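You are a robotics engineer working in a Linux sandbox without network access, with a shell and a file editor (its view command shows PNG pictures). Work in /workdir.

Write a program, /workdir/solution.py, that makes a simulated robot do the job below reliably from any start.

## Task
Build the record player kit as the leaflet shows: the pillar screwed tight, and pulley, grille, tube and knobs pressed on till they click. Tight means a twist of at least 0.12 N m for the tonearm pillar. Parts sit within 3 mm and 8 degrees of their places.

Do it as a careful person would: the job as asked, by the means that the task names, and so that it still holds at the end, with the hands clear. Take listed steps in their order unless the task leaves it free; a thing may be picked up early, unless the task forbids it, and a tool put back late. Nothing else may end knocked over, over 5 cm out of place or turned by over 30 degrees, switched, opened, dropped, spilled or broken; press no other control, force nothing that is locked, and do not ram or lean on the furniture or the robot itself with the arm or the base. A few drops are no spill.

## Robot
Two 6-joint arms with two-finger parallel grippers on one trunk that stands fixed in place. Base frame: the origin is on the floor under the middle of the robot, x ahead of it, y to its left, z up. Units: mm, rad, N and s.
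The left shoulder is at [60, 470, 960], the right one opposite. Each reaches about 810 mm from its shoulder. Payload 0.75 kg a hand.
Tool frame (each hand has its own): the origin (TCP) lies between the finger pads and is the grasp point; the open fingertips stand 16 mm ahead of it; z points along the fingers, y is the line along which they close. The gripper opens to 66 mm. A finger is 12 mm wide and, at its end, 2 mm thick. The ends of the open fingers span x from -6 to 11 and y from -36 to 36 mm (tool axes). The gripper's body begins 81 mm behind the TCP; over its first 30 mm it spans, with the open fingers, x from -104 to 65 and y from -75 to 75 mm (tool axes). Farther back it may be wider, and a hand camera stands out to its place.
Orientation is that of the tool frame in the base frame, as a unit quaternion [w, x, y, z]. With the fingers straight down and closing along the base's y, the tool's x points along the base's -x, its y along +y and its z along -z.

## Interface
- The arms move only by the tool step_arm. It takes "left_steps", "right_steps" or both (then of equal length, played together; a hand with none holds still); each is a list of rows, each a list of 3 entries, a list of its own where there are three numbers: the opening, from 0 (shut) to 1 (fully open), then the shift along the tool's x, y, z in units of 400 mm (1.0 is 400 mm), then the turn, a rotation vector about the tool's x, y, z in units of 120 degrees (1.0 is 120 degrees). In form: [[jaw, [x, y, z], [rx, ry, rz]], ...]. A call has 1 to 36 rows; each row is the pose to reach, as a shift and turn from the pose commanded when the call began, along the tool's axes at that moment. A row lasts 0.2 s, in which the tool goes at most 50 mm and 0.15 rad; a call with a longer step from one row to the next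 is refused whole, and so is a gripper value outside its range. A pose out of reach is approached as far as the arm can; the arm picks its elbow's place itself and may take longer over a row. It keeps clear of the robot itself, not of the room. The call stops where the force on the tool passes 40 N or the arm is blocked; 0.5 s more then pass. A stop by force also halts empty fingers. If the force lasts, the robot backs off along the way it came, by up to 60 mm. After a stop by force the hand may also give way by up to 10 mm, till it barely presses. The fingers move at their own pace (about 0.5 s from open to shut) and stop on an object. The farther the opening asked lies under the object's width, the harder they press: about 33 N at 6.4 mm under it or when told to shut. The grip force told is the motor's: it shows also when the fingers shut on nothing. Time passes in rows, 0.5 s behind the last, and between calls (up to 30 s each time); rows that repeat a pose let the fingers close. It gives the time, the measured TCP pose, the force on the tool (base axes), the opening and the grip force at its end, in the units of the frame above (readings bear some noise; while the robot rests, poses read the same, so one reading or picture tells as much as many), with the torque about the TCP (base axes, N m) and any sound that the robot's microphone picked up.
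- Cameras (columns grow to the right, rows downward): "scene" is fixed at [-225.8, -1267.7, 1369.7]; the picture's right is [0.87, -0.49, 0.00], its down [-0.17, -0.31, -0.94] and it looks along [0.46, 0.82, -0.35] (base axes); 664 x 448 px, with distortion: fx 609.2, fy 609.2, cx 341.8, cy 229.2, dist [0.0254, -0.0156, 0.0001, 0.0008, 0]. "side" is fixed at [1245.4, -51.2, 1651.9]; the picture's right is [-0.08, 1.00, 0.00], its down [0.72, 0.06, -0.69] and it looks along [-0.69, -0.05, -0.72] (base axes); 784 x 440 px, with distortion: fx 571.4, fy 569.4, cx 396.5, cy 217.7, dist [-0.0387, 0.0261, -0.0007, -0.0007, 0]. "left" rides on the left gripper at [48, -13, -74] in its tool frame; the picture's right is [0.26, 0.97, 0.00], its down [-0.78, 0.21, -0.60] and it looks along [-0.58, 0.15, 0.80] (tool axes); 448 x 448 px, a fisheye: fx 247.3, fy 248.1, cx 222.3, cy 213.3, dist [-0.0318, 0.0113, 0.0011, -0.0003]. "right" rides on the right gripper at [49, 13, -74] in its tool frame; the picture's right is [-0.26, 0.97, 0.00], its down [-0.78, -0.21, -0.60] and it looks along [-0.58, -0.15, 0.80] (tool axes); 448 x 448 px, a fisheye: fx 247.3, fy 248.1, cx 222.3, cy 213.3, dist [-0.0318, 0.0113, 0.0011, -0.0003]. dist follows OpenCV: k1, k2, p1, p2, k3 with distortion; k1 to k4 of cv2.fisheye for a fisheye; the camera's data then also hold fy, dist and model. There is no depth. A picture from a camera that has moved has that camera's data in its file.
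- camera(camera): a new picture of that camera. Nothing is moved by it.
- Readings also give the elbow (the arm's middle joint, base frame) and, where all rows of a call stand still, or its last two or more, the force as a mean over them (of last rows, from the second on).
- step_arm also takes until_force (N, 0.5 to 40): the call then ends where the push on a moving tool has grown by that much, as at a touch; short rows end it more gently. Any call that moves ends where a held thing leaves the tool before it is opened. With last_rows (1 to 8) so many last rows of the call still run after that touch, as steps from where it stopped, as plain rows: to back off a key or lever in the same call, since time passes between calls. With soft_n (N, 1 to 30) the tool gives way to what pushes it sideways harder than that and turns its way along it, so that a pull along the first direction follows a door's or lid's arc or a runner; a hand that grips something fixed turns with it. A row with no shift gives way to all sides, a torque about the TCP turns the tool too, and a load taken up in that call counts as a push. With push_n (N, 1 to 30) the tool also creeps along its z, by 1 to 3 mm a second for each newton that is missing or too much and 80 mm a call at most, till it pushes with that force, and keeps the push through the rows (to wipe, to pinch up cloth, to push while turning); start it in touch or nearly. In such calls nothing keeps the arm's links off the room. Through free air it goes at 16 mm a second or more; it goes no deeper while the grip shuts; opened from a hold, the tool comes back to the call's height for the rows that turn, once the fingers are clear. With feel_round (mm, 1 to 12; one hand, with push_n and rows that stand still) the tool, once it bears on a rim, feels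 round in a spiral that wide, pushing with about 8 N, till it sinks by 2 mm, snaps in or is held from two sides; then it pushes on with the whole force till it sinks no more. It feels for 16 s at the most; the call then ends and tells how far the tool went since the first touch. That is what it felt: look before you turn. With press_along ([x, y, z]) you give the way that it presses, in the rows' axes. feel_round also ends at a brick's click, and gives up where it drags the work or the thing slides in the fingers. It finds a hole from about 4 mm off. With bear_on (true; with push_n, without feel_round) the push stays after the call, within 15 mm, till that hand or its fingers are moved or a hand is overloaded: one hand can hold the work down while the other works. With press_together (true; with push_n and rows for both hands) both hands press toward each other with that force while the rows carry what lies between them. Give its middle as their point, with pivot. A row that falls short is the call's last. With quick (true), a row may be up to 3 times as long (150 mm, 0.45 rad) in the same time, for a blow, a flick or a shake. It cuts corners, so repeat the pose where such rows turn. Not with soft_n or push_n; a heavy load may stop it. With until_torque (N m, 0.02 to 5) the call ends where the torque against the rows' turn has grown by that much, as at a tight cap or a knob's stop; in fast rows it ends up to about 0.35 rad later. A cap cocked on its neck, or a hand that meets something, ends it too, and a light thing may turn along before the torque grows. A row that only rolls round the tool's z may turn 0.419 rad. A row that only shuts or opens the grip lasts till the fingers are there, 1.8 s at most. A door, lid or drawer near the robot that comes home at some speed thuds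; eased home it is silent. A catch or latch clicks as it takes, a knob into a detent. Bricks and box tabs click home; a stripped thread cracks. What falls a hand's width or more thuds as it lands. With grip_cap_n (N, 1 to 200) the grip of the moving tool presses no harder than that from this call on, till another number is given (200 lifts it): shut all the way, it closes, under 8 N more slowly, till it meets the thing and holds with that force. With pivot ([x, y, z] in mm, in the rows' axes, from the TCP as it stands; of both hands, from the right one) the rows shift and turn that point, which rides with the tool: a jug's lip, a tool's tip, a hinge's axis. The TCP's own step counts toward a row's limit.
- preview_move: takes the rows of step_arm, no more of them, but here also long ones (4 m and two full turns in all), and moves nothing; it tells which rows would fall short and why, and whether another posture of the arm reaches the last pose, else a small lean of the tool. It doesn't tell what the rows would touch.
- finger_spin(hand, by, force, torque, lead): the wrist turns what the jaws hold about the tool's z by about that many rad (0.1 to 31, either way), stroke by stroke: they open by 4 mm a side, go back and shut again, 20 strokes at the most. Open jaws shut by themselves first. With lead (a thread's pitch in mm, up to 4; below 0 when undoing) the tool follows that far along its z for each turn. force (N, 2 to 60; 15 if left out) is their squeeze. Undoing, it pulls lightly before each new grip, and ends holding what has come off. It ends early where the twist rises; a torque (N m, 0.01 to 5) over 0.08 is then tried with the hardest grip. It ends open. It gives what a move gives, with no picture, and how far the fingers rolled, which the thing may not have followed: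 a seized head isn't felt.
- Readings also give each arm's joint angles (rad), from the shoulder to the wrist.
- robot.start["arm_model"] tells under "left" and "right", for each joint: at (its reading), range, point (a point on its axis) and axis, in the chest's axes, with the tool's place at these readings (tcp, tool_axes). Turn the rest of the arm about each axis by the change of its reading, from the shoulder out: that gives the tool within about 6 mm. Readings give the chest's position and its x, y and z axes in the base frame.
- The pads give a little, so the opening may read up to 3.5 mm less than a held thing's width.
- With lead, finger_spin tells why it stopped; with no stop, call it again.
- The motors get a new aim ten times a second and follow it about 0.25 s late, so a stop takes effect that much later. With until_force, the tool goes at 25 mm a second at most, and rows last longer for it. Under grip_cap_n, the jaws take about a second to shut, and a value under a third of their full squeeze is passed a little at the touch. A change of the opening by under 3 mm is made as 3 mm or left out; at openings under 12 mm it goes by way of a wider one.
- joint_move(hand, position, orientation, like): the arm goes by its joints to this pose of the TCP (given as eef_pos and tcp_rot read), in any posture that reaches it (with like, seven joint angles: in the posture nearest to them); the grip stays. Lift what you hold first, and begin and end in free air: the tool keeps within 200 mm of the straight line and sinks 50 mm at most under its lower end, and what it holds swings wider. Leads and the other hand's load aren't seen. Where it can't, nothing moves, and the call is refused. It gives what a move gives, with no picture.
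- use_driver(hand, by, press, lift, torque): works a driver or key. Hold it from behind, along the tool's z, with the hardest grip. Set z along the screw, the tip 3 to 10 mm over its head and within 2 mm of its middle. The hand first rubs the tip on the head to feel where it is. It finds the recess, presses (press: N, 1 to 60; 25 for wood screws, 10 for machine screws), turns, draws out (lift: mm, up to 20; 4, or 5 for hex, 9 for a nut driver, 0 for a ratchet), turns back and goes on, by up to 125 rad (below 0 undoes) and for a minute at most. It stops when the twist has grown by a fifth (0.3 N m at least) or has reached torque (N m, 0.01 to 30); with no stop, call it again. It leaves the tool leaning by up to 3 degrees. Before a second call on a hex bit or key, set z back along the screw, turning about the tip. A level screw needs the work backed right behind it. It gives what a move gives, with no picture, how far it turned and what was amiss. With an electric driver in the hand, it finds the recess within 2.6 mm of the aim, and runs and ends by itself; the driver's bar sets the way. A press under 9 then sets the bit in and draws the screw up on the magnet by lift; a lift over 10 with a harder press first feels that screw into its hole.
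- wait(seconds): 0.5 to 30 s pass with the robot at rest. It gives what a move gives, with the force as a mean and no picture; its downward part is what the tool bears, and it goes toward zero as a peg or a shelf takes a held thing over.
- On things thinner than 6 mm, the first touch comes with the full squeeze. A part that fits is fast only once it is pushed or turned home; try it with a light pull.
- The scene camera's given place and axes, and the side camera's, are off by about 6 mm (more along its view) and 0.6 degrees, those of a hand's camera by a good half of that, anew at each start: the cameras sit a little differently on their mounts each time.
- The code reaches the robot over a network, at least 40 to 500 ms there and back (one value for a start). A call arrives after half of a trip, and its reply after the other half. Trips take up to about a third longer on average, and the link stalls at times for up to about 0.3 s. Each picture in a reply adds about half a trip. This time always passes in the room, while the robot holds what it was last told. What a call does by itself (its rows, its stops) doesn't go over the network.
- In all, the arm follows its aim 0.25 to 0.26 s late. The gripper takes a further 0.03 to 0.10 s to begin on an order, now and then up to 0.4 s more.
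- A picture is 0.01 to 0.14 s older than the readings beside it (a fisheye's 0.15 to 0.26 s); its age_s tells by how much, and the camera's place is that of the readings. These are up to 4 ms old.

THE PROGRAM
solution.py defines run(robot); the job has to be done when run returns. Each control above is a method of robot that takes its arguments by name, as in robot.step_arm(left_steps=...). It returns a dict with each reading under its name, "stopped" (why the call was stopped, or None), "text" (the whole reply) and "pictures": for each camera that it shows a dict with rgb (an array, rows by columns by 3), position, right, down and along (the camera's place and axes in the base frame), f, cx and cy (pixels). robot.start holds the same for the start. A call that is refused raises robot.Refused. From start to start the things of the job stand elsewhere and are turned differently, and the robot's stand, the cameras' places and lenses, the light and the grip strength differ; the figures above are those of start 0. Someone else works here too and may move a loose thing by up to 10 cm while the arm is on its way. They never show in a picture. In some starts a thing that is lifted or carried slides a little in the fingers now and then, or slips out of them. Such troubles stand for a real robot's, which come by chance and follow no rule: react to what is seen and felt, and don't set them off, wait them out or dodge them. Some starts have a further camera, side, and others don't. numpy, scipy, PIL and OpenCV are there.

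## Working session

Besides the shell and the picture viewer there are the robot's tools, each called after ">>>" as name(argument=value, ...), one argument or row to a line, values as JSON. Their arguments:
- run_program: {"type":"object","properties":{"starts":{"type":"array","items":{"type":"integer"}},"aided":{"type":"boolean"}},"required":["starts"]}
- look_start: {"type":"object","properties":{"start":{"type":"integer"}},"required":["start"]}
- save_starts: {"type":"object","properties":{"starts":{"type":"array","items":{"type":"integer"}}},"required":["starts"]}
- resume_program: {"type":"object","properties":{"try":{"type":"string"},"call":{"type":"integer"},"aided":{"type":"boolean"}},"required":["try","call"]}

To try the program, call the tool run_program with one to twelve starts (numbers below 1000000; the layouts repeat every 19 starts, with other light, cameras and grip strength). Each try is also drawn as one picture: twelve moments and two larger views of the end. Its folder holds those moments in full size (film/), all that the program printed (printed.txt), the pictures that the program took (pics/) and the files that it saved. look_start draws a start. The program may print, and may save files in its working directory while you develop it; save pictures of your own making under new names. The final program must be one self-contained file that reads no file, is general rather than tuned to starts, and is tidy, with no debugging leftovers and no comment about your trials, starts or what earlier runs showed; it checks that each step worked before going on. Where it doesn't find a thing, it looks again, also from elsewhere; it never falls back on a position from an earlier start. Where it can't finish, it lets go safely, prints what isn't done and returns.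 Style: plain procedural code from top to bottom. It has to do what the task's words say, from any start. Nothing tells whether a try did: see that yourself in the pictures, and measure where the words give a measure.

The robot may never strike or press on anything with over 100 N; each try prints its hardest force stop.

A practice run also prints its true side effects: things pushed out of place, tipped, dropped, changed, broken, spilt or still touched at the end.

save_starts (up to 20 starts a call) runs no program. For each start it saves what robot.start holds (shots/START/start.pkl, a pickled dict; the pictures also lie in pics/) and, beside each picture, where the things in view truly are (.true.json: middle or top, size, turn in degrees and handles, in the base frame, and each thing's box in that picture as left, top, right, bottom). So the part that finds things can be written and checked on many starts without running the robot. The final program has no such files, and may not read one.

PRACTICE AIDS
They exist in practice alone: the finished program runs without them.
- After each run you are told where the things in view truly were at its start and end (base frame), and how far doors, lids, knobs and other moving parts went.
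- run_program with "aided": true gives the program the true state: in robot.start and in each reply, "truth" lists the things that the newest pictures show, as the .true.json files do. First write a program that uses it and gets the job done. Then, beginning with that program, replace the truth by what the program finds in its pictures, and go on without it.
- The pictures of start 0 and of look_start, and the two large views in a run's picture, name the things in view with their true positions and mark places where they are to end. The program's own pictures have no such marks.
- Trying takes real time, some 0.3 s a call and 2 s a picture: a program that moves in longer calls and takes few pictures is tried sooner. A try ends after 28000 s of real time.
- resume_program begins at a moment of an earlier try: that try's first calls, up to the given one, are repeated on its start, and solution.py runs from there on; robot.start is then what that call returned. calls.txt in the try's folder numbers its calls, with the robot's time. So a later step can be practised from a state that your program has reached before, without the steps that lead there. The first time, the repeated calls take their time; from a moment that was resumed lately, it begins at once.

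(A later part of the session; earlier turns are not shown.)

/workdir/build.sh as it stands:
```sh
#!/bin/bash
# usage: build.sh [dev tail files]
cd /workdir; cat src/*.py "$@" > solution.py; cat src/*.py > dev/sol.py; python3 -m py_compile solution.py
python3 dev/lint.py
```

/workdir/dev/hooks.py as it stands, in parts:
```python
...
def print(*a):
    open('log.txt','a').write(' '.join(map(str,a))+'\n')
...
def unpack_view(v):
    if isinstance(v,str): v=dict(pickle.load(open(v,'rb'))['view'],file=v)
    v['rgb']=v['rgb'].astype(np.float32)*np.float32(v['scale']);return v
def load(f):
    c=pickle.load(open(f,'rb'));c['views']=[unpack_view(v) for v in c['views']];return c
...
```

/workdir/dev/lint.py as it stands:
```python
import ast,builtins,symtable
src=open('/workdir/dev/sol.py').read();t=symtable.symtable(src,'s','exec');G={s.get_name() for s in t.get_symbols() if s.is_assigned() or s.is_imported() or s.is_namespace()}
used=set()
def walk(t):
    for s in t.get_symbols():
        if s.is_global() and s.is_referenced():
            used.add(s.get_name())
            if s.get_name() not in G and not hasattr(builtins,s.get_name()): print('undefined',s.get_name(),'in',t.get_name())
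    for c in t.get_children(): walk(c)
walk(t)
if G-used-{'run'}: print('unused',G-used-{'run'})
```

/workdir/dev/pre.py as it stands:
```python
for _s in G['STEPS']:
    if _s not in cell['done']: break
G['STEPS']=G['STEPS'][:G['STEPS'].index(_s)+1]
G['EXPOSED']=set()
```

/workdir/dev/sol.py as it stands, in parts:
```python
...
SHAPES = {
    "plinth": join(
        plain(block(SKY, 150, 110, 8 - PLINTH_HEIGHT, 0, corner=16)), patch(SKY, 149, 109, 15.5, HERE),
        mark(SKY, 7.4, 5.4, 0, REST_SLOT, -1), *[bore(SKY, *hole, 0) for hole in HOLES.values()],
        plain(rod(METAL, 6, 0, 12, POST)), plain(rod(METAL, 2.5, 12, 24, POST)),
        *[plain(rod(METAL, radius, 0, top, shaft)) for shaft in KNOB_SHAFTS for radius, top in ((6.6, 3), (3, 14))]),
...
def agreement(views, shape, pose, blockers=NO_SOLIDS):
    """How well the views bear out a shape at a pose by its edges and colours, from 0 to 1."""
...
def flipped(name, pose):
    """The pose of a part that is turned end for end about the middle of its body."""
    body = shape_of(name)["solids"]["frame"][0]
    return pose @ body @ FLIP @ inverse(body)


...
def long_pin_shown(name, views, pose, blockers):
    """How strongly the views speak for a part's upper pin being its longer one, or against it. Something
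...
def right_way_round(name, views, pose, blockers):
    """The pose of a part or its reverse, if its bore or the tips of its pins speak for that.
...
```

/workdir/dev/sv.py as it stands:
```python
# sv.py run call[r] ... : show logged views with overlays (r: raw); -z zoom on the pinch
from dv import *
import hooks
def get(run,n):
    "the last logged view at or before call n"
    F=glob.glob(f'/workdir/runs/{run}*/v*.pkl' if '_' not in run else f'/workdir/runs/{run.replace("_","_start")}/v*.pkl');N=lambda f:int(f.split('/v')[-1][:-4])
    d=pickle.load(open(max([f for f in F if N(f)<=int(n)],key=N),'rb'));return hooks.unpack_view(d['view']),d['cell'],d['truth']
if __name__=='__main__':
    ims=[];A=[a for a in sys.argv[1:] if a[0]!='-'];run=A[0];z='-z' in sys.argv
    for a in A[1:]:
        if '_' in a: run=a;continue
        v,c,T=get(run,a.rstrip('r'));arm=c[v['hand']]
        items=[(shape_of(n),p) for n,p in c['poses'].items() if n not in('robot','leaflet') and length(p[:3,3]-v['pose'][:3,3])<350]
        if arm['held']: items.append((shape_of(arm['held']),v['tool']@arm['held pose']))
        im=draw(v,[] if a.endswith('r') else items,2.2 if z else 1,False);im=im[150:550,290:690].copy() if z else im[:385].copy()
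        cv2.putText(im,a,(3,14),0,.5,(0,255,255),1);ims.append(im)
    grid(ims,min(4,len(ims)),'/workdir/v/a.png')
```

```bash
cd /workdir && cat src/90_run.py dev/tail_a.py; cat src/25_kit.py
```

```text
# ---------------------------------------------------------------- the job

STEPS = ("survey", "plinth", *KIT)
EXPOSED = {"idler", "hub", "platter", "adapter", "rest", "tonearm", "counterweight", "cartridge"}    # parts that a knock may unseat
STUCK_AFTER = {"bush": 6, "pillar": 5}    # after so many tries these parts are left as they are, since they don't come out again
PATIENCE = 24                             # how many actions a step may take


def new_cell(robot):
    """All that the program knows."""
    cell = {
        "robot": robot, "dice": np.random.default_rng(0), "clicks": 0,
        "views": [], "sightings": [],    # of the survey
        "poses": {"robot": HERE},        # of the things whose places are known
        "last seen": {},                 # places of the other parts
        "fitted": {},                    # poses of the parts on the plinth, in its frame
        "unchecked": set(),              # those of them that need a look
        "fast": Counter(),               # whether a part has clicked or is tight
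        "amiss": {},                     # whether a part was left short of its place
        "failed": [],                    # tool poses that haven't served in the present step
        "done": set(), "searches": Counter(), "pressed": Counter(),
        **{hand: new_arm(robot, hand) for hand in HANDS}}
    note_readings(cell, robot.start)
    return cell


def seek(cell, name):
    """Look for a part round the place where it was last seen, farther afield each time. Whatever else has moved there is found anew."""
    poses, last = cell["poses"], cell["last seen"].get(name)
    cell["searches"][name] += 1
    if cell["searches"][name] == 1 and last is not None and KIT[name]["parent"] in cell["done"]:
        if length((last - middle(name, seat_of(cell, name)))[:2]) < 30 + radius_of(name) / 2:
            set_fitted(cell, name, inverse(poses["plinth"]) @ seat_of(cell, name))
            inspect(cell, name)
            if name in poses:
                return
    views, radius = [], 130 * cell["searches"][name] ** 2
    for hand in HANDS:
        places = np.array([place for place in reachable_field(cell, hand) if nearest_hand(cell, place) == hand
                           and (last is None or length((place - last)[:2]) < radius)])
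        if len(places) > 5:
            views += look_over(cell, hand, places, 2 + len(places) // 35)
    for view in best_views(views, poses["plinth"][:3, 3], 130, 1):
        track_plinth(cell, view)
    for tray in TRAYS:
        showing = best_views(views, poses[tray][:3, 3], 120, 4)
        if showing:
            moved_tray = find_furniture(cell, tray, showing, poses[tray][:3, 3])
            if agreement(showing, SHAPES[tray], moved_tray) > 1.3 * agreement(showing, SHAPES[tray], poses[tray]):
                poses[tray] = moved_tray
    for other in KIT.keys() & poses.keys() - cell["fitted"].keys():
        showing = best_views(views, middle(other, poses[other]), radius_of(other), 3)
        if len(showing) == 3 and not still_there(cell, other, showing):
            forget(cell, other)
    for other in SEARCH_ORDER:
        if other not in poses:
            spot(cell, other, views, LIKELY if cell["searches"][other] < 2 else EXPECTED)


def draw_plinth_near(cell):
    """Take the next action that brings the plinth into easy reach."""
    stands, in_the_way = plan_way(cell)
    lost = [name for name in KIT if name not in cell["poses"] and cell["searches"][name] < 2]
    if lost:
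        seek(cell, lost[0])
    elif length((stands[-1] - stands[0])[:3, 3]) < 40 or cell["pressed"]["plinth"] > 4:
        cell["done"].add("plinth")
    elif in_the_way:
        holds, widths, poor = holds_of(in_the_way[0])
        plan = best_grasp(cell, in_the_way[0], holds, widths, dict.fromkeys(HANDS, poor))
        pick_up(cell, in_the_way[0], plan)
        put_aside(dict(cell, poses={**cell["poses"], "plinth 1": stands[len(stands) // 2], "plinth 2": stands[-1]}), plan["hand"])
    else:
        cell["pressed"]["plinth"] += 1
        slide_plinth(cell, stands)


def carry(cell, name):
    """Take a part to its seat, or to the next stop on the way there."""
    plan = plan_pick(cell, name)
    hand = plan["hand"]
    pick_up(cell, name, plan)
    pose, final = plan_put(cell, hand, plan["stops"])
    if not final:
        put_down(cell, hand, pose)
    elif name == "cartridge":
        hold_down(cell, hand, pose @ inverse(cell[hand]["held pose"]))
        put_in(cell, hand, pose)
        press(cell, name)
    else:
        put_in(cell, hand, pose)


def install(cell, name):
    """Take the next action toward a part's sitting home in its seat."""
    kit, pressed = KIT[name], cell["pressed"][name]
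    aside, proud, lean = seat_error(cell, name) if name in cell["fitted"] else (np.inf,) * 3
    entered = aside < 6 and proud < kit["depth"] - 1.5 and lean < 0.3
    if kit["click"] or name == "pillar":
        home = cell["fast"][name] and entered and proud < 2.8
    else:
        home = np.hypot(aside, proud) < 2.8 and lean < 0.12 and proud < (1.3 if name == "bush" and pressed < 4 else 2.8 if pressed else 2)
    if name not in cell["poses"]:
        seek(cell, name)
    elif home or entered and pressed >= STUCK_AFTER.get(name, np.inf):
        cell["done"].add(name)
        cell["failed"].clear()
        cell["amiss"][name] = not home
        if kit["round"]:
            set_fitted(cell, name, inverse(cell["poses"]["plinth"]) @ seat_of(cell, name) @ shift(0, 0, 0 if home else proud))
        if name == STEPS[-1]:
            cell["unchecked"] |= EXPOSED
    elif name == "pulley" and pressed > (proud > 0) and proud < 1.5 and lean < 0.3:    # it clicks only one way up
        set_fitted(cell, name, flipped(name, cell["fitted"][name]))
    else:
        cell["unchecked"] |= SWINGING if name in SWINGING else {name}
        if entered and pressed < STUCK_AFTER.get(name, 3):
            cell["pressed"][name] += 1
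            {"pillar": screw_tight, "counterweight": slide_home}.get(name, press)(cell, name)
        else:
            carry(cell, name)


def empty_hands(cell):
    """Take both hands off the work, and lay aside what they still hold."""
    ease_off(cell)
    for hand in HANDS:
        arm = cell[hand]
        if arm["held"] and arm["width"] > 2.5:
            put_aside(cell, hand)
        elif arm["held"]:
            let_go(cell, hand)


def build(cell):
    """Work through the steps, one action at a time. After a setback the work so far is checked and, if need be, done again."""
    actions, shaken = Counter(), False
    while max(actions.values(), default=0) < PATIENCE:
        covered = {"idler", "hub"} if "platter" in cell["fitted"] else set()
        unchecked = [name for name in KIT if name in cell["fitted"] and name in cell["unchecked"] - covered]
        step = next((step for step in STEPS if step not in cell["done"]), None)
        if not step and not unchecked:
            return
        try:
            empty_hands(cell)
            if shaken and step != "survey":
                locate_plinth(cell, active_hand(cell, cell["poses"]["plinth"][:3, 3]))
                shaken = False
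            elif unchecked:
                cell["done"].discard(unchecked[0])
                inspect(cell, unchecked[0])
            else:
                actions[step] += 1
                if step == "survey":
                    survey(cell)
                    cell["done"].add(step)
                elif step == "plinth":
                    draw_plinth_near(cell)
                else:
                    install(cell, step)
        except (Setback, cell["robot"].Refused) as trouble:
            print("Setback:", trouble)
            actions[step] += 1
            shaken = True
            cell["failed"] += [cell[hand]["tool"] for hand in HANDS if not cell[hand]["parked"]]
            if any(cell[hand]["held"] and floor_at(cell, cell[hand]["tool"][:3, 3]) > TABLE + TRAY_HEIGHT for hand in HANDS):
                cell["unchecked"] |= EXPOSED


def run(robot):
    cell = new_cell(robot)
    try:
        for hand in HANDS:
            jump(cell, hand, park_joints(cell[hand]))
        build(cell)
        empty_hands(cell)
    except (Setback, robot.Refused) as trouble:
        print("Stopped:", trouble)
    for hand in HANDS:
        with contextlib.suppress(Setback, robot.Refused):
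            park(cell, hand)
    left = [name for name in KIT if name not in cell["done"] or cell["amiss"][name]]
    print("Not done: " + ", ".join(left) if left else "The record player is built.")


def run(robot, real=run):
    import sys,traceback;sys.path.insert(0,'/workdir/dev');import hooks
    G=globals();hooks.wrap(robot,G);cell=hooks.resume(robot,G);hooks.spies(G);G['PATIENCE']=14
    try:
        if cell is None: return real(robot)
        exec(open('/workdir/dev/pre.py').read())
        build(cell)
    except Exception:
        print('CRASH',traceback.format_exc())


# ---------------------------------------------------------------- the kit

TABLE, TRAY_HEIGHT, PLINTH_HEIGHT = 740.0, 6.0, 40.0
TRAYS = ("left tray", "right tray")
FLIP, ALONG_Y, ACROSS = turn("x", np.pi), turn("x", -np.pi / 2), turn("z", np.pi / 2)
HOLES = {"motor": (13.4, -105, -36), "bush": (9.4, -55, 0), "pillar": (4.3, 55, 62),
         "speaker": (13.5, 112, 72), "tube": (7.4, 112, 5)}    # radius and place in the plinth's top
POST, REST_SLOT, KNOB_SHAFTS = shift(-92, -17.3, 0), shift(55, -28, 0), (shift(117, -40, 0), shift(117, -84, 0))
LEAFLET_PAGE = turn("y", -1.045) @ shift(153, 0, 0)


def tray(rings, *others):
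    """A tray with its holders. A ring is given by its place, radius and height."""
    return join(block(GREY, 150, 125, -TRAY_HEIGHT, 0, corner=12), *others,
                *[rod(GREY, radius, 0, height, shift(x, y, 0)) for x, y, radius, height in rings],
                *[bore(GREY, radius - 4, x, y, height) for x, y, radius, height in rings])


def ring(finish, radius, inner, height, bevel):
    return join(rod(finish, radius, 0, height, bevel=bevel), bore(finish, inner, 0, 0, height), bore(finish, inner, 0, 0, 0, FLIP))


SHAPES = {
    "plinth": join(
        plain(block(SKY, 150, 110, 8 - PLINTH_HEIGHT, 0, corner=16)), patch(SKY, 149, 109, 15.5, HERE),
        mark(SKY, 7.4, 5.4, 0, REST_SLOT, -1), *[bore(SKY, *hole, 0) for hole in HOLES.values()],
        plain(rod(METAL, 6, 0, 12, POST)), plain(rod(METAL, 2.5, 12, 24, POST)),
        *[plain(rod(METAL, radius, 0, top, shaft)) for shaft in KNOB_SHAFTS for radius, top in ((6.6, 3), (3, 14))]),
    "left tray": tray([(-110, 85, 13, 19), (-110, 0, 8.7, 21), (-110, -85, 17, 21)], plain(rod(GREY, 20, 0, 14, shift(50, 0, 0)))),
    "right tray": tray([(114, 30, 8.2, 13), (114, -30, 11, 11), (114, -93, 17.4, 15)],
                       *[block(GREY, 11, 2, 0, 16, shift(39, y, 0)) for y in (-39, -21)],
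                       *[plain(block(GREY, 8, 2, 0, 13, shift(39, y, 0))) for y in (21, 39)],
                       *[plain(block(GREY, 5, 2.5, 0, 18, shift(-41, y, 0))) for y in (87, 103)],
                       plain(rod(GREY, 10, 0, 10, shift(52, 95, 0)))),
    "leaflet": join(plain(block(PAPER, 160, 214, -80, 0, LEAFLET_PAGE)), patch(PAPER, 153, 211, 0, LEAFLET_PAGE)),
    "robot": join(block(DARK, 170, 600, 750, 835)),
    "hand": join(block(DARK, 40, 50, -75, -25), block(DARK, 45, 95, -122, -55), rod(DARK, 65, -260, -100),
                 block(DARK, 112, 46, -160, -60, shift(-25, 0, 0))),
    "motor": join(rod(BLUE, 15, 0, 9, bevel=1), rod(METAL, 11.9, -19.6, 0), rod(METAL, 1.8, 9, 21.4)),
    "bush": join(ring(BRASS, 14, 4.7, 9, 0.6), rod(BRASS, 7.9, -18, 0), bore(BRASS, 4.7, 0, 0, 18, FLIP)),
    "idler": ring(RED, 15, 3.2, 11, 1),
    "pulley": ring(BRASS, 7, 2.6, 14, 1),
    "hub": join(rod(CREAM, 25, 0, 16, bevel=0.5), rod(METAL, 3.4, -20, 0), rod(METAL, 3.4, 16, 38), rod(METAL, 2, 38, 40)),
    "platter": join(rod(DARK, 84.5, 0, 10), bore(DARK, 15.6, 36, 0, 10), bore(DARK, 15.6, -36, 0, 10), bore(DARK, 4.8, 0, 0, 10)),
    "adapter": ring(YELLOW, 19, 4.1, 11, 1.6),
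    "rest": join(block(DARK, 9, 7, 0, 47), block(DARK, 6, 4, -14, 0),
                 *[block(DARK, 2.2, 7, 47, 56, shift(x, 0, 0)) for x in (-6.8, 6.8)]),
    "pillar": join(rod(METAL, 11.5, 0, 43, bevel=1), rod(METAL, 2.5, -11.5, 0), rod(METAL, 2, 43, 58)),
    "tonearm": join(
        rod(DARK, 11, -8, 8), bore(DARK, 3.5, 0, 0, 8), rod(METAL, 3.8, -121, -11, ALONG_Y),
        rod(DARK, 7, 15, 18, ALONG_Y), rod(METAL, 3.7, 11, 44, ALONG_Y),
        block(DARK, 10.6, 14.5, -3, 3, shift(0, -135.5, 0), 3), mark(DARK, 6.5, 9.3, 0, shift(0, -136, 3), -1)),
    "counterweight": ring(STEEL, 12, 4.5, 18, 1.5),
    "cartridge": join(block(RED, 9, 11.8, 0, 10), block(RED, 6, 9, -11, 0), plain(rod(METAL, 0.6, -14, -11))),
    "tube": join(rod(DARK, 11, 0, 12), rod(DARK, 5.9, -10, 0), rod(METAL, 6.5, 12, 38), rod(GLASS, 10, 12, 55)),
    "speaker": join(rod(DARK, 21, 0, 9, bevel=1.2), rod(METAL, 12, -14, 0)),
    "grille": join(rod(CREAM, 25, 0, 14, bevel=0.5), bore(CREAM, 22, 0, 0, 0, FLIP)),
    "knob": join(rod(ORANGE, 11, 0, 16), bore(ORANGE, 4, 0, 0, 0, FLIP)),
}


def part(parent, seat, depth, grips, tilts, spins=None, click=False, reversible=False):
    """A part slides down its own z by depth into its seat on its parent. A grip is a frame whose y the
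    fingers close along, and a width. On a level floor the part rests at one of its tilts and, unless it
    is round, at one of its spins. These angles are degrees."""
    grips = [(shift(0, 0, frame) if np.isscalar(frame) else frame, width) for frame, width in grips]
    return {"parent": parent, "seat": seat, "depth": depth, "grips": grips, "tilts": np.radians(tilts),
            "spins": np.radians(spins or [0]), "round": spins is None, "click": click, "reversible": reversible}


def in_hole(name):
    return shift(*HOLES[name][1:], 0)


KIT = {    # in the order of the leaflet
    "motor": part("plinth", in_hole("motor"), 20, [(4.5, 30), (-9, 24)], (0, 81)),
    "bush": part("plinth", in_hole("bush"), 18, [(4.5, 28), (-9, 16)], (0, 71, 180)),
    "pulley": part("motor", shift(0, 0, 10), 11.5, [(7, 14)], (0, 90), click=True),
    "idler": part("plinth", POST @ shift(0, 0, 12), 12, [(5.5, 30)], (0, 90), reversible=True),
    "hub": part("bush", shift(0, 0, 9), 20, [(8, 50), (28, 7), (-11, 7)], (0, 44, 90, 134)),
    "platter": part("hub", shift(0, 0, 16), 24, [(shift(0, 0, 5) @ ACROSS, 43)], (0,), (0, 36, 72, 108, 144)),
    "adapter": part("platter", shift(0, 0, 10), 14, [(5.5, 38)], (0, 90), reversible=True),
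    "rest": part("plinth", REST_SLOT, 14, [(34, 14), (shift(0, 0, 40) @ ACROSS, 18)], (0, 90), (0, 90)),
    "pillar": part("plinth", in_hole("pillar"), 11.5, [(33, 23), (22, 23)], (0, 90)),
    "tonearm": part("pillar", shift(0, 0, 51), 15, [(turn("z", angle), 22) for angle in np.radians([90, -90, 60, -60, 120, -120])]
                    + [(shift(0, -35, 0) @ turn("z", angle), 8) for angle in np.radians([90, -90])], (0,), (0,)),
    "counterweight": part("tonearm", ALONG_Y @ shift(0, 0, 18), 26, [(9, 24)], (0, 90), reversible=True),
    "cartridge": part("tonearm", shift(0, -136, 3), 11, [(shift(0, 0, 5) @ ACROSS, 18), (5, 24)], (0, 74, 180), (0, 90)),
    "tube": part("plinth", in_hole("tube"), 10, [(7, 22), (28, 20)], (0, 91), click=True),
    "speaker": part("plinth", in_hole("speaker"), 14, [(4.5, 42), (-7, 24)], (0, 57, 180)),
    "grille": part("speaker", shift(0, 0, 1), 8, [(7, 50)], (0, 90, 180), click=True),
    "knob 1": part("plinth", KNOB_SHAFTS[0] @ shift(0, 0, 3), 11, [(8, 22)], (0, 90, 180), click=True),
    "knob 2": part("plinth", KNOB_SHAFTS[1] @ shift(0, 0, 3), 11, [(8, 22)], (0, 90, 180), click=True),
}
SEARCH_ORDER = ("platter", "adapter", "idler", "motor", "bush", "knob 1", "knob 2", "cartridge", "hub", "grille",
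                "tonearm", "rest", "pulley", "speaker", "tube", "pillar", "counterweight")    # the most distinct first


# ---------------------------------------------------------------- the gripper

FINGER = np.array([    # sections of a finger: z, least and most x, inner and outer y from the pad
    [15.9, -1.7, 8.5, 0.0, 2.5],
    [0.0, -6.3, 11.5, 0.0, 9.5],
    [-38.0, -20.0, 19.0, 4.0, 28.0],
    [-53.0, -26.0, 27.0, 6.0, 33.0],
    [-75.0, -25.0, 25.0, 0.0, 40.0]])


def finger_sections(heights, width):
    """The corners of both fingers at these tool heights: finger, height, corner, xyz."""
    low, high, inner, outer = (np.interp(-heights, -FINGER[:, 0], column) for column in FINGER.T[1:])
    corners = np.array([(x, y + width / 2, heights) for x, y in ((low, inner), (high, inner), (high, outer), (low, outer))])
    return corners.transpose(2, 0, 1) * np.array([[1, 1, 1], [1, -1, 1]])[:, None, None]


def hand_points(width):
    """Points all over the hand, the denser the nearer they are to the fingertips."""
    corners = finger_sections(np.array([15.9, 11, 5, -2, -10, -19, -29, -40, -53, -65]), width)
    rail = itertools.product((-25, 25), range(-75, 76, 15), (-75, -102))
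    housing = [(x, y, z) for y in range(-26, 27, 13)
               for x, z in ((-45, -98), (-64, -98), (-82, -98), (-100, -98), (-109, -110), (-117, -122), (46, -72), (66, -72), (66, -95))]
    wrist = itertools.product((-35, 35), (-35, 35), (-150, -230))
    return np.vstack([corners.reshape(-1, 3), (corners + np.roll(corners, 1, 2)).reshape(-1, 3) / 2, [*rail, *housing, *wrist]])


def fingertip_shape():
    """The outline that the tips of the open fingers show to their own camera."""
    lines = np.array([[(-1.7, 33, 15.9), (-8, 34.5, -5), (-1, 0, 0)], [(-1.7, 33, 15.9), (8, 33, 15.9), (0, 0, 1)],
                      [(8.4, 35, 15.9), (12.3, 45, -5), (0, 1, 0)]])
    edges = [records(EDGE, HERE, np.linspace(start, end, 10)[1:-1], unit(end - start), out, -UP, UP, True, DARK)
             for start, end, out in np.vstack([lines, lines * [1, -1, 1]])]
    return {"solids": NO_SOLIDS, "edges": np.concatenate(edges)}
```

```bash
cd /workdir && grep -n "TWO_ENDED\|PINS" src/*.py && ./build.sh dev/tail_a.py && cd dev && export OMP_NUM_THREADS=1 && cat > t23.py <<'E'
from sol import *
import pickle,hooks
D=pickle.load(open('ends2.pkl','rb'))
for name in D:
    bad=[];n=0
    for run,t,V,p,o in D[name]:
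        V=[hooks.unpack_view(v) for v in V];n+=1
        r=right_way_round(name,V,p,o)
        if not np.allclose(r,p): bad.append((run,t,int(np.degrees(np.arccos(p[2,2])))))
    print(name,n,bad)
E
python3 t23.py
```

```text
src/45_finding.py:15:PINS = {"hub": (28, 28, 4.0), "pillar": (33, 34, 2.5)}
src/45_finding.py:170:    (flat, ball, radius), body = PINS[name], placed(SHAPES[name]["solids"][:1], pose)
src/45_finding.py:193:    if name not in PINS:
src/50_moving.py:176:    sides = ring_round(0 * UP, 1) @ pose[:3, :3].T if name in PINS else ring_round(1.2 * UP, 1)
src/50_moving.py:189:            score, pose = examine(cell, name, pose) if score < CLEAR or name in PINS else (score, pose)
hub 32 [('039_1918', 0, 135), ('044_5701', 0, 55), ('044_5718', 180, 179)]
pillar 34 [('039_5705', 0, 92), ('043_5708', 0, 91)]
```

```bash
cd /workdir && cat src/60_planning.py; cat dev/pre.py; ls runs | tail -30; df -h /workdir | tail -1
```

```text
# ---------------------------------------------------------------- planning grasps

PINCH_DEPTHS = {7: 0, 11.5: 0.15, 14: 0.7, 15.5: 2}     # tool z at which a part may be pinched, and how poor that is
SPARE = 9.0                                              # by how much the fingers open beyond a part's width
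STANDOFF = 45.0                                          # how far the tool stands back before it reaches for a part
REGRASP = 2.5                                            # what it costs to put a part down and take it anew
TOP_HEAVY = ("hub", "rest", "pillar", "cartridge", "tube")    # parts that don't stand upright on the table
WEBS = np.array([(-78.5, -16.9, 0.624, 36), (-136, -36, 0, 31), (141, 72, 0, 24), (112, 101, np.pi / 2, 24)])
WEB_SPAN = 44.0    # the plinth is held by a web beside a hole: its place, the heading across it, and its width


def spins_of(name, seated=False):
    """The turns about its own axis that make no difference to a part."""
    count = 24 if KIT[name]["round"] or (seated and name == "platter") else 1 if name == "tonearm" else 2
    return turn("z", np.arange(count) * 2 * np.pi / count)


def levelled(name, pose):
    """The same pose of a round part, spun so that its y is level."""
    return pose @ turn("z", heading(pose[2, :2])) if KIT[name]["round"] else pose


def holds_of(name):
    """The ways to hold a part: the tool's poses in its frame, the widths, and how poor each way is."""
    pitches, solids, found = turn("y", np.pi - np.radians(np.arange(-180, 180, 7.5))), shape_of(name)["solids"], []
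    for (frame, width), (depth, cost) in itertools.product(KIT[name]["grips"], PINCH_DEPTHS.items()):
        holds = frame @ pitches @ shift(-0.5 if name == "pillar" else -PINCH[0], 0, -depth)
        if name == "platter":
            holds = holds[(holds[:, 2, 2] < -0.75) & (depth < 15)]
        else:
            holds = holds[clearance(solids, holds, hand_points(width + 2), 1) > 0]
        cost += 0.1 * (frame is not KIT[name]["grips"][0][0]) + 1.5 * (width < 10)
        found += [(hold, width, cost + 12 * hold[2, 0] ** 2 * (name == "platter")) for hold in holds]
    return map(np.array, zip(*found))


def awkwardness(cell, hand, tools, widths, without):
    """How awkward each tool pose is with the fingers round a width; infinite where it is out of reach or blocked.
    The open fingers may rest on the floor. Poses like one that has just failed count as awkward too."""
    arm, solids = cell[hand], obstacles(cell, without)
    floors, costs = solids["half"][:, 0] == 150, np.full(tools.shape[:-2], np.inf)
    for width in np.unique(widths):
        good = (tools[..., 2, 2] < -0.45) & (widths == width)
        for back in (0, STANDOFF):
            good[good] = within_limits(joints_for(arm, tools[good] @ shift(0, 0, -back)))
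        poses, joints = tools[good], joints_for(arm, tools[good])
        spread, tips = hand_points(min(width + SPARE, JAW_OPEN)), finger_sections(np.array([15.9, 8]), width).reshape(-1, 3)
        spread_height, tip_height, body_height = (
            np.minimum(clearance(solids[floors], poses, points, 12), transform(poses, points)[..., 2].min(1) - TABLE)
            for points in (spread[spread[:, 2] > 0], tips, spread[spread[:, 2] < -35]))
        room = np.minimum.reduce([clearance(solids[~floors], poses, np.vstack([spread, tips]), 6), body_height - 4,
                                  clearance(solids[~floors], poses, spread[spread[:, 2] < -60], 14) - 8])
        costs[good] = (np.where((room > -1) & (tip_height > -0.3), 3 * (1 - room / 6) ** 2, np.inf)
                       + 0.3 * np.maximum(1.5 - spread_height, 0) + np.arccos(-poses[:, 2, 2].clip(-1, 1)) ** 2
                       + 2 * np.maximum(0.6 - joints[:, 2], 0) + np.maximum(0.6 - joints[:, 4], 0) + 0.005 * joints[:, 5] ** 4
                       + np.interp(joints[:, 1], [1.1, 1.15, 1.2], [0, 0.3, 2]))
    for failed in cell["failed"]:
        costs += 1.5 * np.exp(-np.sum(((tools - failed) / [0.42, 0.42, 0.42, 120]) ** 2, (-1, -2)))
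    return costs


def skewed_width(width, skew):
    """How wide a part is for fingers that meet it askew."""
    return np.minimum(width / np.cos(skew) + 14 * abs(np.tan(skew)), JAW_OPEN - SPARE)


def grasp_costs(cell, hand, name, pose, holds, widths, skew=0.0):
    """The tool poses that take a part in each hold, by hold and spin, and their costs."""
    pinches = levelled(name, pose) @ spins_of(name) @ holds[:, None] @ shift(*PINCH)
    tools = make_pose((turn("z", skew) @ pinches)[..., :3, :3], pinches[..., :3, 3]) @ shift(*-PINCH)
    return tools, awkwardness(cell, hand, tools, skewed_width(widths, skew)[:, None], (name,))


def seat_of(cell, name):
    return cell["poses"][KIT[name]["parent"]] @ KIT[name]["seat"]


def seating_costs(cell, hand, name, holds, widths):
    """The tool poses that seat a part in each hold, by hold and spin, and their costs. The camera should look
    along the way in, and the part may be let go before the last bit of that way."""
    seat, kit = seat_of(cell, name), KIT[name]
    seats, outward = seat @ spins_of(name, seated=True), seat[:3, 2]
    if kit["reversible"]:
        seats = np.vstack([seats, flipped(name, seats)])
    if name == "platter":    # its bore is so wide that it goes on at a tilt too
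        seats = np.vstack(seats @ turn("x", [[0], [-0.07], [0.07], [-0.14], [0.14]]))
    tools = seats @ holds[:, None]
    stations = [min(kit["depth"] - 6.5, 7)] if outward[2] > 0.5 else [0, 25, 50]
    costs = np.max([awkwardness(cell, hand, offset(tools, gap * outward), widths[:, None], (name,)) for gap in stations], 0)
    costs += 100 * (1 - (seats[:, :3, 2] @ outward) ** 2)
    slant = np.arccos(unit(tools[..., :3, :3] @ cell[hand]["mount"][:3, 3]) @ outward)
    if name == "cartridge":    # the other hand needs room to hold the tonearm down, and the arms must not cross
        hub = cell["poses"]["tonearm"][:3, 3]
        toward_helper = unit((cell[OTHER[hand]]["shoulder"][:3, 3] - hub) * [1, 1, 0])
        costs += np.inf if (seat[1, 3] - hub[1]) * np.sign(toward_helper[1]) > 45 else 0
        costs += np.maximum(((tools @ shift(-20, 0, -110))[..., :3, 3] - hub) @ toward_helper - 30, 0) ** 2 / 1500
    return tools, costs + (2 if outward[2] > 0.5 else 0.3) * np.maximum(slant - 0.6, 0) ** 2


def free_place(cell, hands, name):
    """A place on a free patch of the table, well within the reach of these hands."""
    places = FIELD[::4, ::4].reshape(-1, 3)
    places = places[over_table(cell, places, 130)]
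    away = np.max([length((places - cell[hand]["shoulder"][:3, 3])[:, :2]) for hand in hands], 0)
    room = np.minimum(gaps(obstacles(cell, (name,)), places).min(0), 110)
    return places[(room - np.abs(away - 430) / 4 - np.maximum(away - 660, 0)).argmax()]


def staging_poses(cell, hands, name):
    """Poses in which a part may be put down for these hands."""
    tilts = [tilt for tilt in KIT[name]["tilts"] if tilt > 0 or name not in TOP_HEAVY]
    poses = [turn("z", yaw) @ turn("y", tilt) for tilt in tilts
             for yaw in spaced(0, 2 * np.pi, 0.8 if np.sin(tilt) > 0.1 or not KIT[name]["round"] else 7)]
    return set_down(name, np.array(poses), free_place(cell, hands, name), TABLE)


def plan_route(cell, name, holds, widths, poor, left):
    """For each hand the cost that is left from each hold to the seat if stops may lie on the way, and these stops.
    A stop is a pose on the table with the cost that is left from there."""
    poses = np.vstack([staging_poses(cell, hands, name) for hands in (HANDS[:1], HANDS[1:], HANDS)])
    grasps = {hand: np.array([grasp_costs(cell, hand, name, pose, holds, widths)[1].min(1) for pose in poses]) for hand in HANDS}
    for _ in range(3):
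        onward = REGRASP + np.min([grasps[hand] + poor + left[hand] for hand in HANDS], (0, 2))
        left = {hand: np.minimum(left[hand], (grasps[hand] + onward[:, None]).min(0)) for hand in HANDS}
    return left, list(zip(poses, onward))


def best_grasp(cell, name, holds, widths, onward):
    """The best way to take a part from where it lies, given each hand's costs from each hold onward. A part
    that allows no proper grasp is met askew, so that it turns as the fingers shut."""
    for skews in ((0,), (-0.35, 0.35, -0.7, 0.7, -1, 1)):
        ways = list(itertools.product(HANDS, skews))
        tools, costs = map(np.array, zip(*[grasp_costs(cell, hand, name, cell["poses"][name], holds, widths, skew) for hand, skew in ways]))
        costs += np.array([onward[hand] + 2 * abs(skew) for hand, skew in ways])[..., None]
        way, hold, spin = np.unravel_index(costs.argmin(), costs.shape)
        if np.isfinite(costs.min()):
            break
    hand, skew = ways[way]
    return {"hand": hand, "tool": tools[way, hold, spin], "hold": holds[hold], "width": widths[hold],
            "span": skewed_width(widths[hold], skew), "cost": costs.min(), "stops": []}


def plan_pick(cell, name):
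    """The best way to take a part so that it gets to its seat, straight away or by way of stops."""
    holds, widths, poor = holds_of(name)
    left = {hand: seating_costs(cell, hand, name, holds, widths)[1].min(1) for hand in HANDS}
    if name == "platter":    # it may swing square to the fingers
        left = {hand: np.maximum(costs, costs[poor.argmin()]) for hand, costs in left.items()}
    plan = best_grasp(cell, name, holds, widths, {hand: poor + left[hand] for hand in HANDS})
    if plan["cost"] > REGRASP + 1 or plan["span"] > plan["width"]:
        left, stops = plan_route(cell, name, holds, widths, poor, left)
        plan = dict(best_grasp(cell, name, holds, widths, {hand: poor + left[hand] for hand in HANDS}), stops=stops)
    return plan


def plan_put(cell, hand, stops):
    """The pose in which to leave the held part, and whether that is its seat or only a stop on the way."""
    arm = cell[hand]
    name, holds, widths = arm["held"], inverse(arm["held pose"])[None], np.array([arm["grip"]])
    ways = [seating_costs(cell, hand, name, holds, widths)]
    for pose, onward in stops:
        tools, costs = grasp_costs(cell, hand, name, pose, holds, widths)
        ways.append((tools, costs + onward))
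    best = np.argmin([costs.min() for _, costs in ways])
    tools, costs = ways[best]
    if np.isinf(costs.min()):
        raise Setback(f"the {name} can't reach its seat as it is held")
    return tools[0, costs.argmin()] @ arm["held pose"], best == 0


def plan_way(cell):
    """Poses through which to slide the plinth so that the hands reach the seats from above, and the parts in that way."""
    poses, plinth = cell["poses"], cell["poses"]["plinth"]
    rim = np.vstack([outline(150, 110, 16, 8)[0] - drop * UP for drop in (5, 20, 36)])
    seats = {"plinth": plinth}
    for name, kit in KIT.items():
        seats[name] = seats[kit["parent"]] @ kit["seat"]
    carriers = {name: nearest_hand(cell, poses.get(name, seats[name])[:3, 3]) for name in KIT}
    needs = [(name, hand, 530, 0.01) for name, hand in carriers.items()] + [("platter", carriers["platter"], 575, 0.05)]
    needs += [("pillar", hand, 620, 0.05) for hand in HANDS] + [("pillar", nearest_hand(cell, seats["pillar"][:3, 3]), 550, 0.2)]
    goals = (FIELD[15:80:3, 90:210:4].reshape(-1, 3) - plinth[:3, 3]) * [1, 1, 0]
    strain = length(goals) / 10 + sum(weight * np.maximum(length((goals + (seats[name] - cell[hand]["shoulder"])[:3, 3])[:, :2]) - easy, 0) ** 2
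                                      for name, hand, easy, weight in needs)
    solids = obstacles(cell, ("plinth", *KIT))
    least = min(clearance(solids, plinth[None], rim, 14)[0] - 2, 12)
    for goal, bend in itertools.product(goals[np.argsort(strain)], (0, 0.5, -0.2)):
        corners = np.array([0 * UP, goal * [0.5, bend / 2, 0], goal * [1, bend, 0], goal])
        path = offset(plinth, np.vstack([corners[:1]] + [np.linspace(start, end, int(np.ceil(length(end - start) / 30)) + 1)[1:]
                                                         for start, end in zip(corners, corners[1:])]))
        if clearance(solids, path[-1:], rim, 14)[0] > 12 and clearance(solids, path, rim, 14).min() > least:
            rooms = {name: clearance(placed(shape_of(name)["solids"], poses[name]), path, rim, 14) for name in KIT if name in poses}
            return path, [name for name, room in rooms.items() if room.min() < min(room[0] - 2, 8)]
    return plinth[None], []


def plan_slide(cell, stands):
    """The hand that slides the plinth, its tool's pose in the plinth's frame, the width of the web that it
    holds, and as many of the plinth's poses as it reaches."""
    webs, leans, spins, rolls = np.reshape(np.meshgrid(range(len(WEBS)), np.arange(-0.9, 0.91, 0.1), [0, np.pi], np.arange(-0.3, 0.31, 0.06)), (4, -1))
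    x, y, across, widths = WEBS[webs.astype(int)].T
    holds = tool_pose(np.c_[x, y, 0 * x - 4], across + np.pi / 2, leans, spins, rolls) @ shift(*-PINCH)
    way = unit(transform(inverse(stands[0]), stands[-1, :3, 3]))
    costs = np.array([awkwardness(cell, hand, stands[:, None] @ holds, np.array([WEB_SPAN]), ("plinth",)) for hand in HANDS])
    costs = (np.maximum.accumulate(costs, 1) + 3 * leans ** 2 + 10 * rolls ** 2 + np.abs(x * way[1] - y * way[0]) / 60
             - 0.25 * np.arange(len(stands))[:, None])
    if np.isinf(costs.min()):
        raise Setback("the plinth's holes are out of reach")
    side, last, hold = np.unravel_index(costs.argmin(), costs.shape)
    return HANDS[side], holds[hold], widths[hold], stands[:last + 1]
for _s in G['STEPS']:
    if _s not in cell['done']: break
G['STEPS']=G['STEPS'][:G['STEPS'].index(_s)+1]
G['EXPOSED']=set()
039_start5702
039_start5703
039_start5704
039_start5705
039_start5706
039_start5707
039_start5709
039_start5713
039_start5716
040_start5709
041_start5709
042_start5706
043_start5708
043_start5710
043_start5711
043_start5712
043_start5714
043_start5715
043_start5717
043_start5718
044_start1918
044_start5700
044_start5701
044_start5702
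044_start5703
044_start5704
044_start5705
044_start5706
044_start5716
044_start5718
/dev/vda        252G   14G   68G  17% /
```

```bash
cd /workdir/dev && cat t20.py; ls t2*.py; grep -l "ends2.pkl" *.py
```

```text
from dv import *
import hooks
PINS={'hub':(8,28,28,4.0),'pillar':(21.5,33,34,2.5)}
def pin_proof(name,views,pose,blockers,floor=0.05,gapw=1.0,mode=0):
    mid,flat,ball,r=PINS[name];proof=0
    for view,(end,sign) in itertools.product(views,((pose@shift(0,0,mid),1),(pose@shift(0,0,mid)@FLIP,-1))):
        sight=transform(inverse(end),view['pose'][:3,3])-flat*UP
        across=np.cross(UP,unit(sight));sine=length(across)
        short,long=flat+(r-0.7)*np.sqrt(1-sine**2)/sine,ball+r/sine
        heights=np.array([short-1.2/sine,(short+long)/2,long+1.2/sine])[:,None]+np.array([-.4,0,.4])
        P=heights[...,None,None]*UP+np.array([-r-2,r+2,-.4*r,0,.4*r])[:,None]*unit(across)
        px=project(view,P,end)
        if sine>0.5 and sample(view['free'],px).all() and not hidden(np.concatenate([blockers,placed(SHAPES[name]['solids'][:1],pose)]),view['pose'][:3,3],transform(end,P.reshape(-1,3)+r*unit(sight))).any():
            c=sample(view['rgb'],px)
            if mode==0: k=length(c[:,:,2:]-c[:,:,:2].mean(2,keepdims=True)).mean((1,2))
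            else: k=length(c[:,:,2:,None]-np.stack([c[:,:,0],c[:,:,1],c[:,:,:2].mean(2)],2)[:,:,None]).min(-1).mean((1,2))
            a,b,e=k
            proof+=sign*min(sine**2*150/length(sight),1)*np.clip((2*b-a-e)/(max(a,b)+floor),-1,1)
    return proof
if __name__=='__main__':
 for f in('ends2','ends','ends3'):
  D=pickle.load(open(f+'.pkl','rb'))
  for name in D:
    X=[(run,t,[hooks.unpack_view(v) for v in V],p,o) for run,t,V,p,o in D[name]]
    for mode in(0,1):
      R=[(pin_proof(name,V,p,o,mode=mode),t>90,run) for run,t,V,p,o in X]
      print(f,name,mode,'wrong',[round(float(r[0]),2) for r in R if r[1]],'right',np.sort([r[0] for r in R if not r[1]])[:7],'med %.2f'%np.median([r[0] for r in R]),len(R),[r[2] for r in sorted(R)[:3]])
t2.py
t20.py
t21.py
t22.py
t23.py
t19.py
t21.py
t22.py
t23.py
```

```bash
cd /workdir/dev && cat t19.py
```

```text
from dv import *
from sv import get
import re,hooks
from t3 import truth_of
D={'hub':[],'pillar':[]};H={'hub':[],'pillar':[]}
for d in sorted(glob.glob('../runs/039_*')+glob.glob('../runs/04[34]_*')):
    run=d.split('/')[-1].replace('start','');N=sorted(int(f.split('/v')[-1][:-4]) for f in glob.glob(d+'/v*.pkl'));last={};cur=None
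    for l in open(d+'/log.txt'):
        m=re.match(r'  #(\d+) examine (hub|pillar) (\S+) ends (\S+) (\S+)',l)
        if m: last[m[2]]=int(m[1])
        m=re.match(r'  #(\d+) spot (hub|pillar) at',l)
        if m and last.get(m[2])==int(m[1]):
            name=m[2];later=[n for n in N if n>int(m[1])]
            if not later: continue
            _,c,T=get(run,later[0]);V=[]
            if name not in c['poses']: continue
            for n in [n for n in N if n<=int(m[1])][-4:]:
                v=get(run,n)[0];place_view(c[v['hand']],v);V.append(hooks.pv(v))
            D[name].append((run,180*(run=='044_5718' and name=='hub'),V,c['poses'][name],near(obstacles(c,(name,)),c['poses'][name][:3,3],120)))
        m=re.match(r'  #(\d+) plan_pick (\w+)',l)
        if m: cur=m[2]
        m=re.match(r'  #(\d+) held .* tilt (\d+)/(\d+)',l)
        if m and cur in H and int(m[2])<30:
            v,c,T=get(run,m[1]);sight_held(c,v);H[cur].append((run,int(m[3]),[hooks.pv(v)],v['tool']@c[v['hand']]['held pose'],NO_SOLIDS))
pickle.dump(D,open('ends2.pkl','wb'));pickle.dump(H,open('ends3.pkl','wb'))
```

```bash
cd /workdir/dev && export OMP_NUM_THREADS=1 && cat > t23.py <<'E'
from sol import *
import pickle,hooks
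def tipscore(name,views,pose,bl):
    edges=SHAPES[name]["edges"];h=edges["point"][:,2]
    tips=dict(SHAPES[name],edges=edges[(h<h.min()+3)|(h>h.max()-3.5)])
    return [agreement(views,tips,w,bl) for w in(pose,flipped(name,pose))]
D=pickle.load(open('ends2.pkl','rb'))
for name in D:
    for run,t,V,p,o in D[name]:
        V=[hooks.unpack_view(v) for v in V]
        a,b=tipscore(name,V,p,o)
        l=[long_pin_shown(name,V,w,o) for w in (p,flipped(name,p))]
        print(name,run,t,'tilt',int(np.degrees(np.arccos(p[2,2]))),'tips %.2f %.2f log %.2f'%(a,b,np.log((a+.01)/(b+.01))),'pins %.2f %.2f'%tuple(l),'' if np.allclose(right_way_round(name,V,p,o),p) else 'FLIP')
E
python3 t23.py; for r in 039_1918 044_5701 039_5705 043_5708; do echo $r; grep -n "spot hub\|spot pillar\|examine hub\|examine pillar" ../runs/${r/_/_start}/log.txt | head; done
```

```text
hub 039_1918 0 tilt 135 tips 0.06 0.05 log 0.19 pins 0.00 0.01 FLIP
hub 039_5700 0 tilt 43 tips 0.31 0.14 log 0.79 pins 1.79 0.00 
hub 039_5701 0 tilt 55 tips 0.16 0.06 log 0.87 pins 1.56 0.04 
hub 039_5702 0 tilt 42 tips 0.23 0.11 log 0.66 pins 2.91 0.00 
hub 039_5703 0 tilt 42 tips 0.16 0.12 log 0.23 pins 0.24 0.00 
hub 039_5704 0 tilt 88 tips 0.13 0.05 log 0.89 pins -0.47 -1.39 
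hub 039_5705 0 tilt 42 tips 0.17 0.07 log 0.82 pins 1.00 -1.42 
hub 039_5706 0 tilt 43 tips 0.10 0.09 log 0.12 pins 0.80 -1.45 
hub 039_5707 0 tilt 134 tips 0.15 0.05 log 1.08 pins 2.11 -1.80 
hub 039_5709 0 tilt 0 tips 0.29 0.22 log 0.28 pins 0.95 0.00 
hub 039_5713 0 tilt 0 tips 0.16 0.16 log -0.01 pins 0.69 0.00 
hub 039_5713 0 tilt 43 tips 0.12 0.10 log 0.15 pins 0.94 -1.24 
hub 039_5716 0 tilt 42 tips 0.17 0.08 log 0.66 pins 2.40 -1.14 
hub 043_5708 0 tilt 43 tips 0.20 0.14 log 0.37 pins 0.01 0.02 
hub 043_5710 0 tilt 1 tips 0.31 0.14 log 0.79 pins 1.99 0.00 
hub 043_5711 0 tilt 2 tips 0.19 0.17 log 0.11 pins 0.26 0.00 
hub 043_5712 0 tilt 42 tips 0.09 0.06 log 0.37 pins 0.50 0.00 
hub 043_5714 0 tilt 42 tips 0.13 0.07 log 0.58 pins 0.85 -0.02 
hub 043_5715 0 tilt 54 tips 0.13 0.06 log 0.74 pins 2.44 0.00 
hub 043_5717 0 tilt 42 tips 0.08 0.07 log 0.20 pins -1.06 -1.42 
hub 043_5717 0 tilt 133 tips 0.28 0.04 log 1.72 pins 0.90 -2.20 
hub 043_5718 0 tilt 0 tips 0.18 0.19 log -0.04 pins 0.83 0.00 
hub 044_1918 0 tilt 0 tips 0.17 0.08 log 0.75 pins 1.44 0.00 
hub 044_5700 0 tilt 43 tips 0.34 0.12 log 0.98 pins 0.39 -0.42 
hub 044_5701 0 tilt 55 tips 0.03 0.05 log -0.45 pins -0.01 0.00 FLIP
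hub 044_5702 0 tilt 43 tips 0.17 0.10 log 0.44 pins 0.19 0.00 
hub 044_5703 0 tilt 42 tips 0.24 0.11 log 0.75 pins 1.90 -0.50 
hub 044_5704 0 tilt 88 tips 0.12 0.04 log 1.04 pins -0.22 -1.56 
hub 044_5705 0 tilt 42 tips 0.14 0.08 log 0.49 pins 2.32 -1.30 
hub 044_5706 0 tilt 43 tips 0.10 0.12 log -0.14 pins 0.92 -1.48 
hub 044_5716 0 tilt 42 tips 0.18 0.10 log 0.54 pins 2.11 -1.13 
hub 044_5718 180 tilt 179 tips 0.20 0.05 log 1.20 pins 0.00 -0.99 FLIP
pillar 039_1918 0 tilt 90 tips 0.18 0.03 log 1.58 pins 0.67 -1.29 
pillar 039_5700 0 tilt 90 tips 0.11 0.06 log 0.59 pins 1.20 -0.71 
pillar 039_5701 0 tilt 90 tips 0.16 0.04 log 1.14 pins 1.30 -2.21 
pillar 039_5702 0 tilt 89 tips 0.13 0.09 log 0.40 pins 0.81 -0.23 
pillar 039_5703 0 tilt 89 tips 0.12 0.04 log 0.92 pins 0.53 -1.11 
pillar 039_5704 0 tilt 78 tips 0.18 0.17 log 0.05 pins 2.26 -2.56 
pillar 039_5705 0 tilt 92 tips 0.07 0.12 log -0.39 pins -0.47 -0.99 FLIP
pillar 039_5705 0 tilt 91 tips 0.37 0.09 log 1.36 pins 2.04 0.00 
pillar 039_5706 0 tilt 89 tips 0.19 0.09 log 0.70 pins 0.80 -1.25 
pillar 039_5707 0 tilt 89 tips 0.20 0.06 log 1.15 pins 0.32 -0.68 
pillar 039_5709 0 tilt 91 tips 0.13 0.02 log 1.40 pins 1.45 -1.52 
pillar 039_5713 0 tilt 89 tips 0.15 0.03 log 1.33 pins 0.91 -1.88 
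pillar 039_5716 0 tilt 90 tips 0.17 0.03 log 1.53 pins 1.12 -1.60 
pillar 043_5708 0 tilt 91 tips 0.00 0.00 log 0.00 pins 0.00 0.00 FLIP
pillar 043_5708 0 tilt 90 tips 0.21 0.04 log 1.48 pins 0.67 -1.99 
pillar 043_5710 0 tilt 89 tips 0.19 0.10 log 0.60 pins -0.03 -1.71 
pillar 043_5711 0 tilt 88 tips 0.13 0.03 log 1.14 pins 0.31 -1.43 
pillar 043_5712 0 tilt 90 tips 0.18 0.06 log 0.92 pins 1.74 0.38 
pillar 043_5714 0 tilt 87 tips 0.08 0.03 log 0.73 pins 0.09 -0.05 
pillar 043_5715 0 tilt 91 tips 0.13 0.06 log 0.62 pins 1.38 -1.40 
pillar 043_5717 0 tilt 89 tips 0.16 0.06 log 0.84 pins 1.87 -0.70 
pillar 043_5718 0 tilt 89 tips 0.18 0.04 log 1.25 pins 0.63 -1.42 
pillar 044_1918 0 tilt 90 tips 0.19 0.04 log 1.41 pins 1.08 -1.61 
pillar 044_5700 0 tilt 89 tips 0.06 0.05 log 0.19 pins 0.83 -0.48 
pillar 044_5701 0 tilt 90 tips 0.19 0.04 log 1.40 pins 2.06 -1.77 
pillar 044_5702 0 tilt 89 tips 0.16 0.04 log 1.15 pins 1.62 -1.69 
pillar 044_5703 0 tilt 89 tips 0.12 0.04 log 1.02 pins 1.04 -0.98 
pillar 044_5704 0 tilt 77 tips 0.19 0.13 log 0.36 pins 1.24 -2.36 
pillar 044_5705 0 tilt 91 tips 0.16 0.09 log 0.50 pins 1.33 -0.17 
pillar 044_5705 0 tilt 89 tips 0.14 0.05 log 0.85 pins 1.74 -0.15 
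pillar 044_5706 0 tilt 90 tips 0.20 0.07 log 0.95 pins 1.01 -1.40 
pillar 044_5706 0 tilt 90 tips 0.15 0.05 log 0.92 pins 1.79 -1.65 
pillar 044_5716 0 tilt 88 tips 0.14 0.03 log 1.23 pins 0.51 -1.54 
pillar 044_5718 0 tilt 90 tips 0.17 0.04 log 1.32 pins 0.78 -1.60 
039_1918
15:  #169 examine hub 0.14 ends 0.11 0.06
16:  #181 examine hub 0.14 ends 0.10 0.06
17:  #181 spot hub at [ 584. -438.  768.] t135 true off [-135.  725.    9.] t0
27:  #207 examine pillar 0.34 ends 0.20 0.03
28:  #207 spot pillar at [ 543. -297.  758.] t90 true off [ 6.  5. -1.] t90
044_5701
10:  #155 examine hub 0.29 ends 0.19 0.05
11:  #171 examine hub 0.14 ends 0.08 0.09
12:  #184 examine hub 0.11 ends 0.11 0.07
13:  #184 spot hub at [402. 286. 766.] t55 true off [-4. -1. -1.] t56
23:  #210 examine pillar 0.24 ends 0.16 0.05
24:  #224 examine pillar 0.24 ends 0.19 0.04
25:  #224 spot pillar at [ 545. -370.  757.] t90 true off [-8. -2. -0.] t90
039_5705
12:  #156 examine hub 0.43 ends 0.21 0.07
13:  #156 spot hub at [472. 335. 770.] t43 true off [-2.  6. -0.] t44
30:  #230 examine pillar 0.28 ends 0.21 0.11
31:  #243 examine pillar 0.21 ends 0.16 0.06
32:  #243 spot pillar at [ 672. -240.  758.] t92 true off [ 6.  9. -1.] t90
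92:  #606 examine pillar 0.18 ends 0.14 0.05
93:  #619 examine pillar 0.29 ends 0.42 0.10
94:  #619 spot pillar at [ 664. -246.  758.] t92 true off [ 8.  9. -1.] t90
043_5708
11:  #144 examine hub 0.24 ends 0.11 0.06
12:  #157 examine hub 0.11 ends 0.09 0.04
13:  #157 spot hub at [465. 447. 769.] t43 true off [-3. -2.  1.] t44
27:  #218 examine pillar 0.25 ends 0.22 0.07
28:  #231 examine pillar 0.25 ends 0.19 0.07
29:  #244 examine pillar 0.12 ends 0.14 0.00
30:  #244 spot pillar at [ 690. -118.  758.] t91 true off [-3. -1. -1.] t90
145:  #753 examine pillar 0.21 ends 0.18 0.04
146:  #765 examine pillar 0.22 ends 0.17 0.03
147:  #777 examine pillar 0.23 ends 0.20 0.04
```

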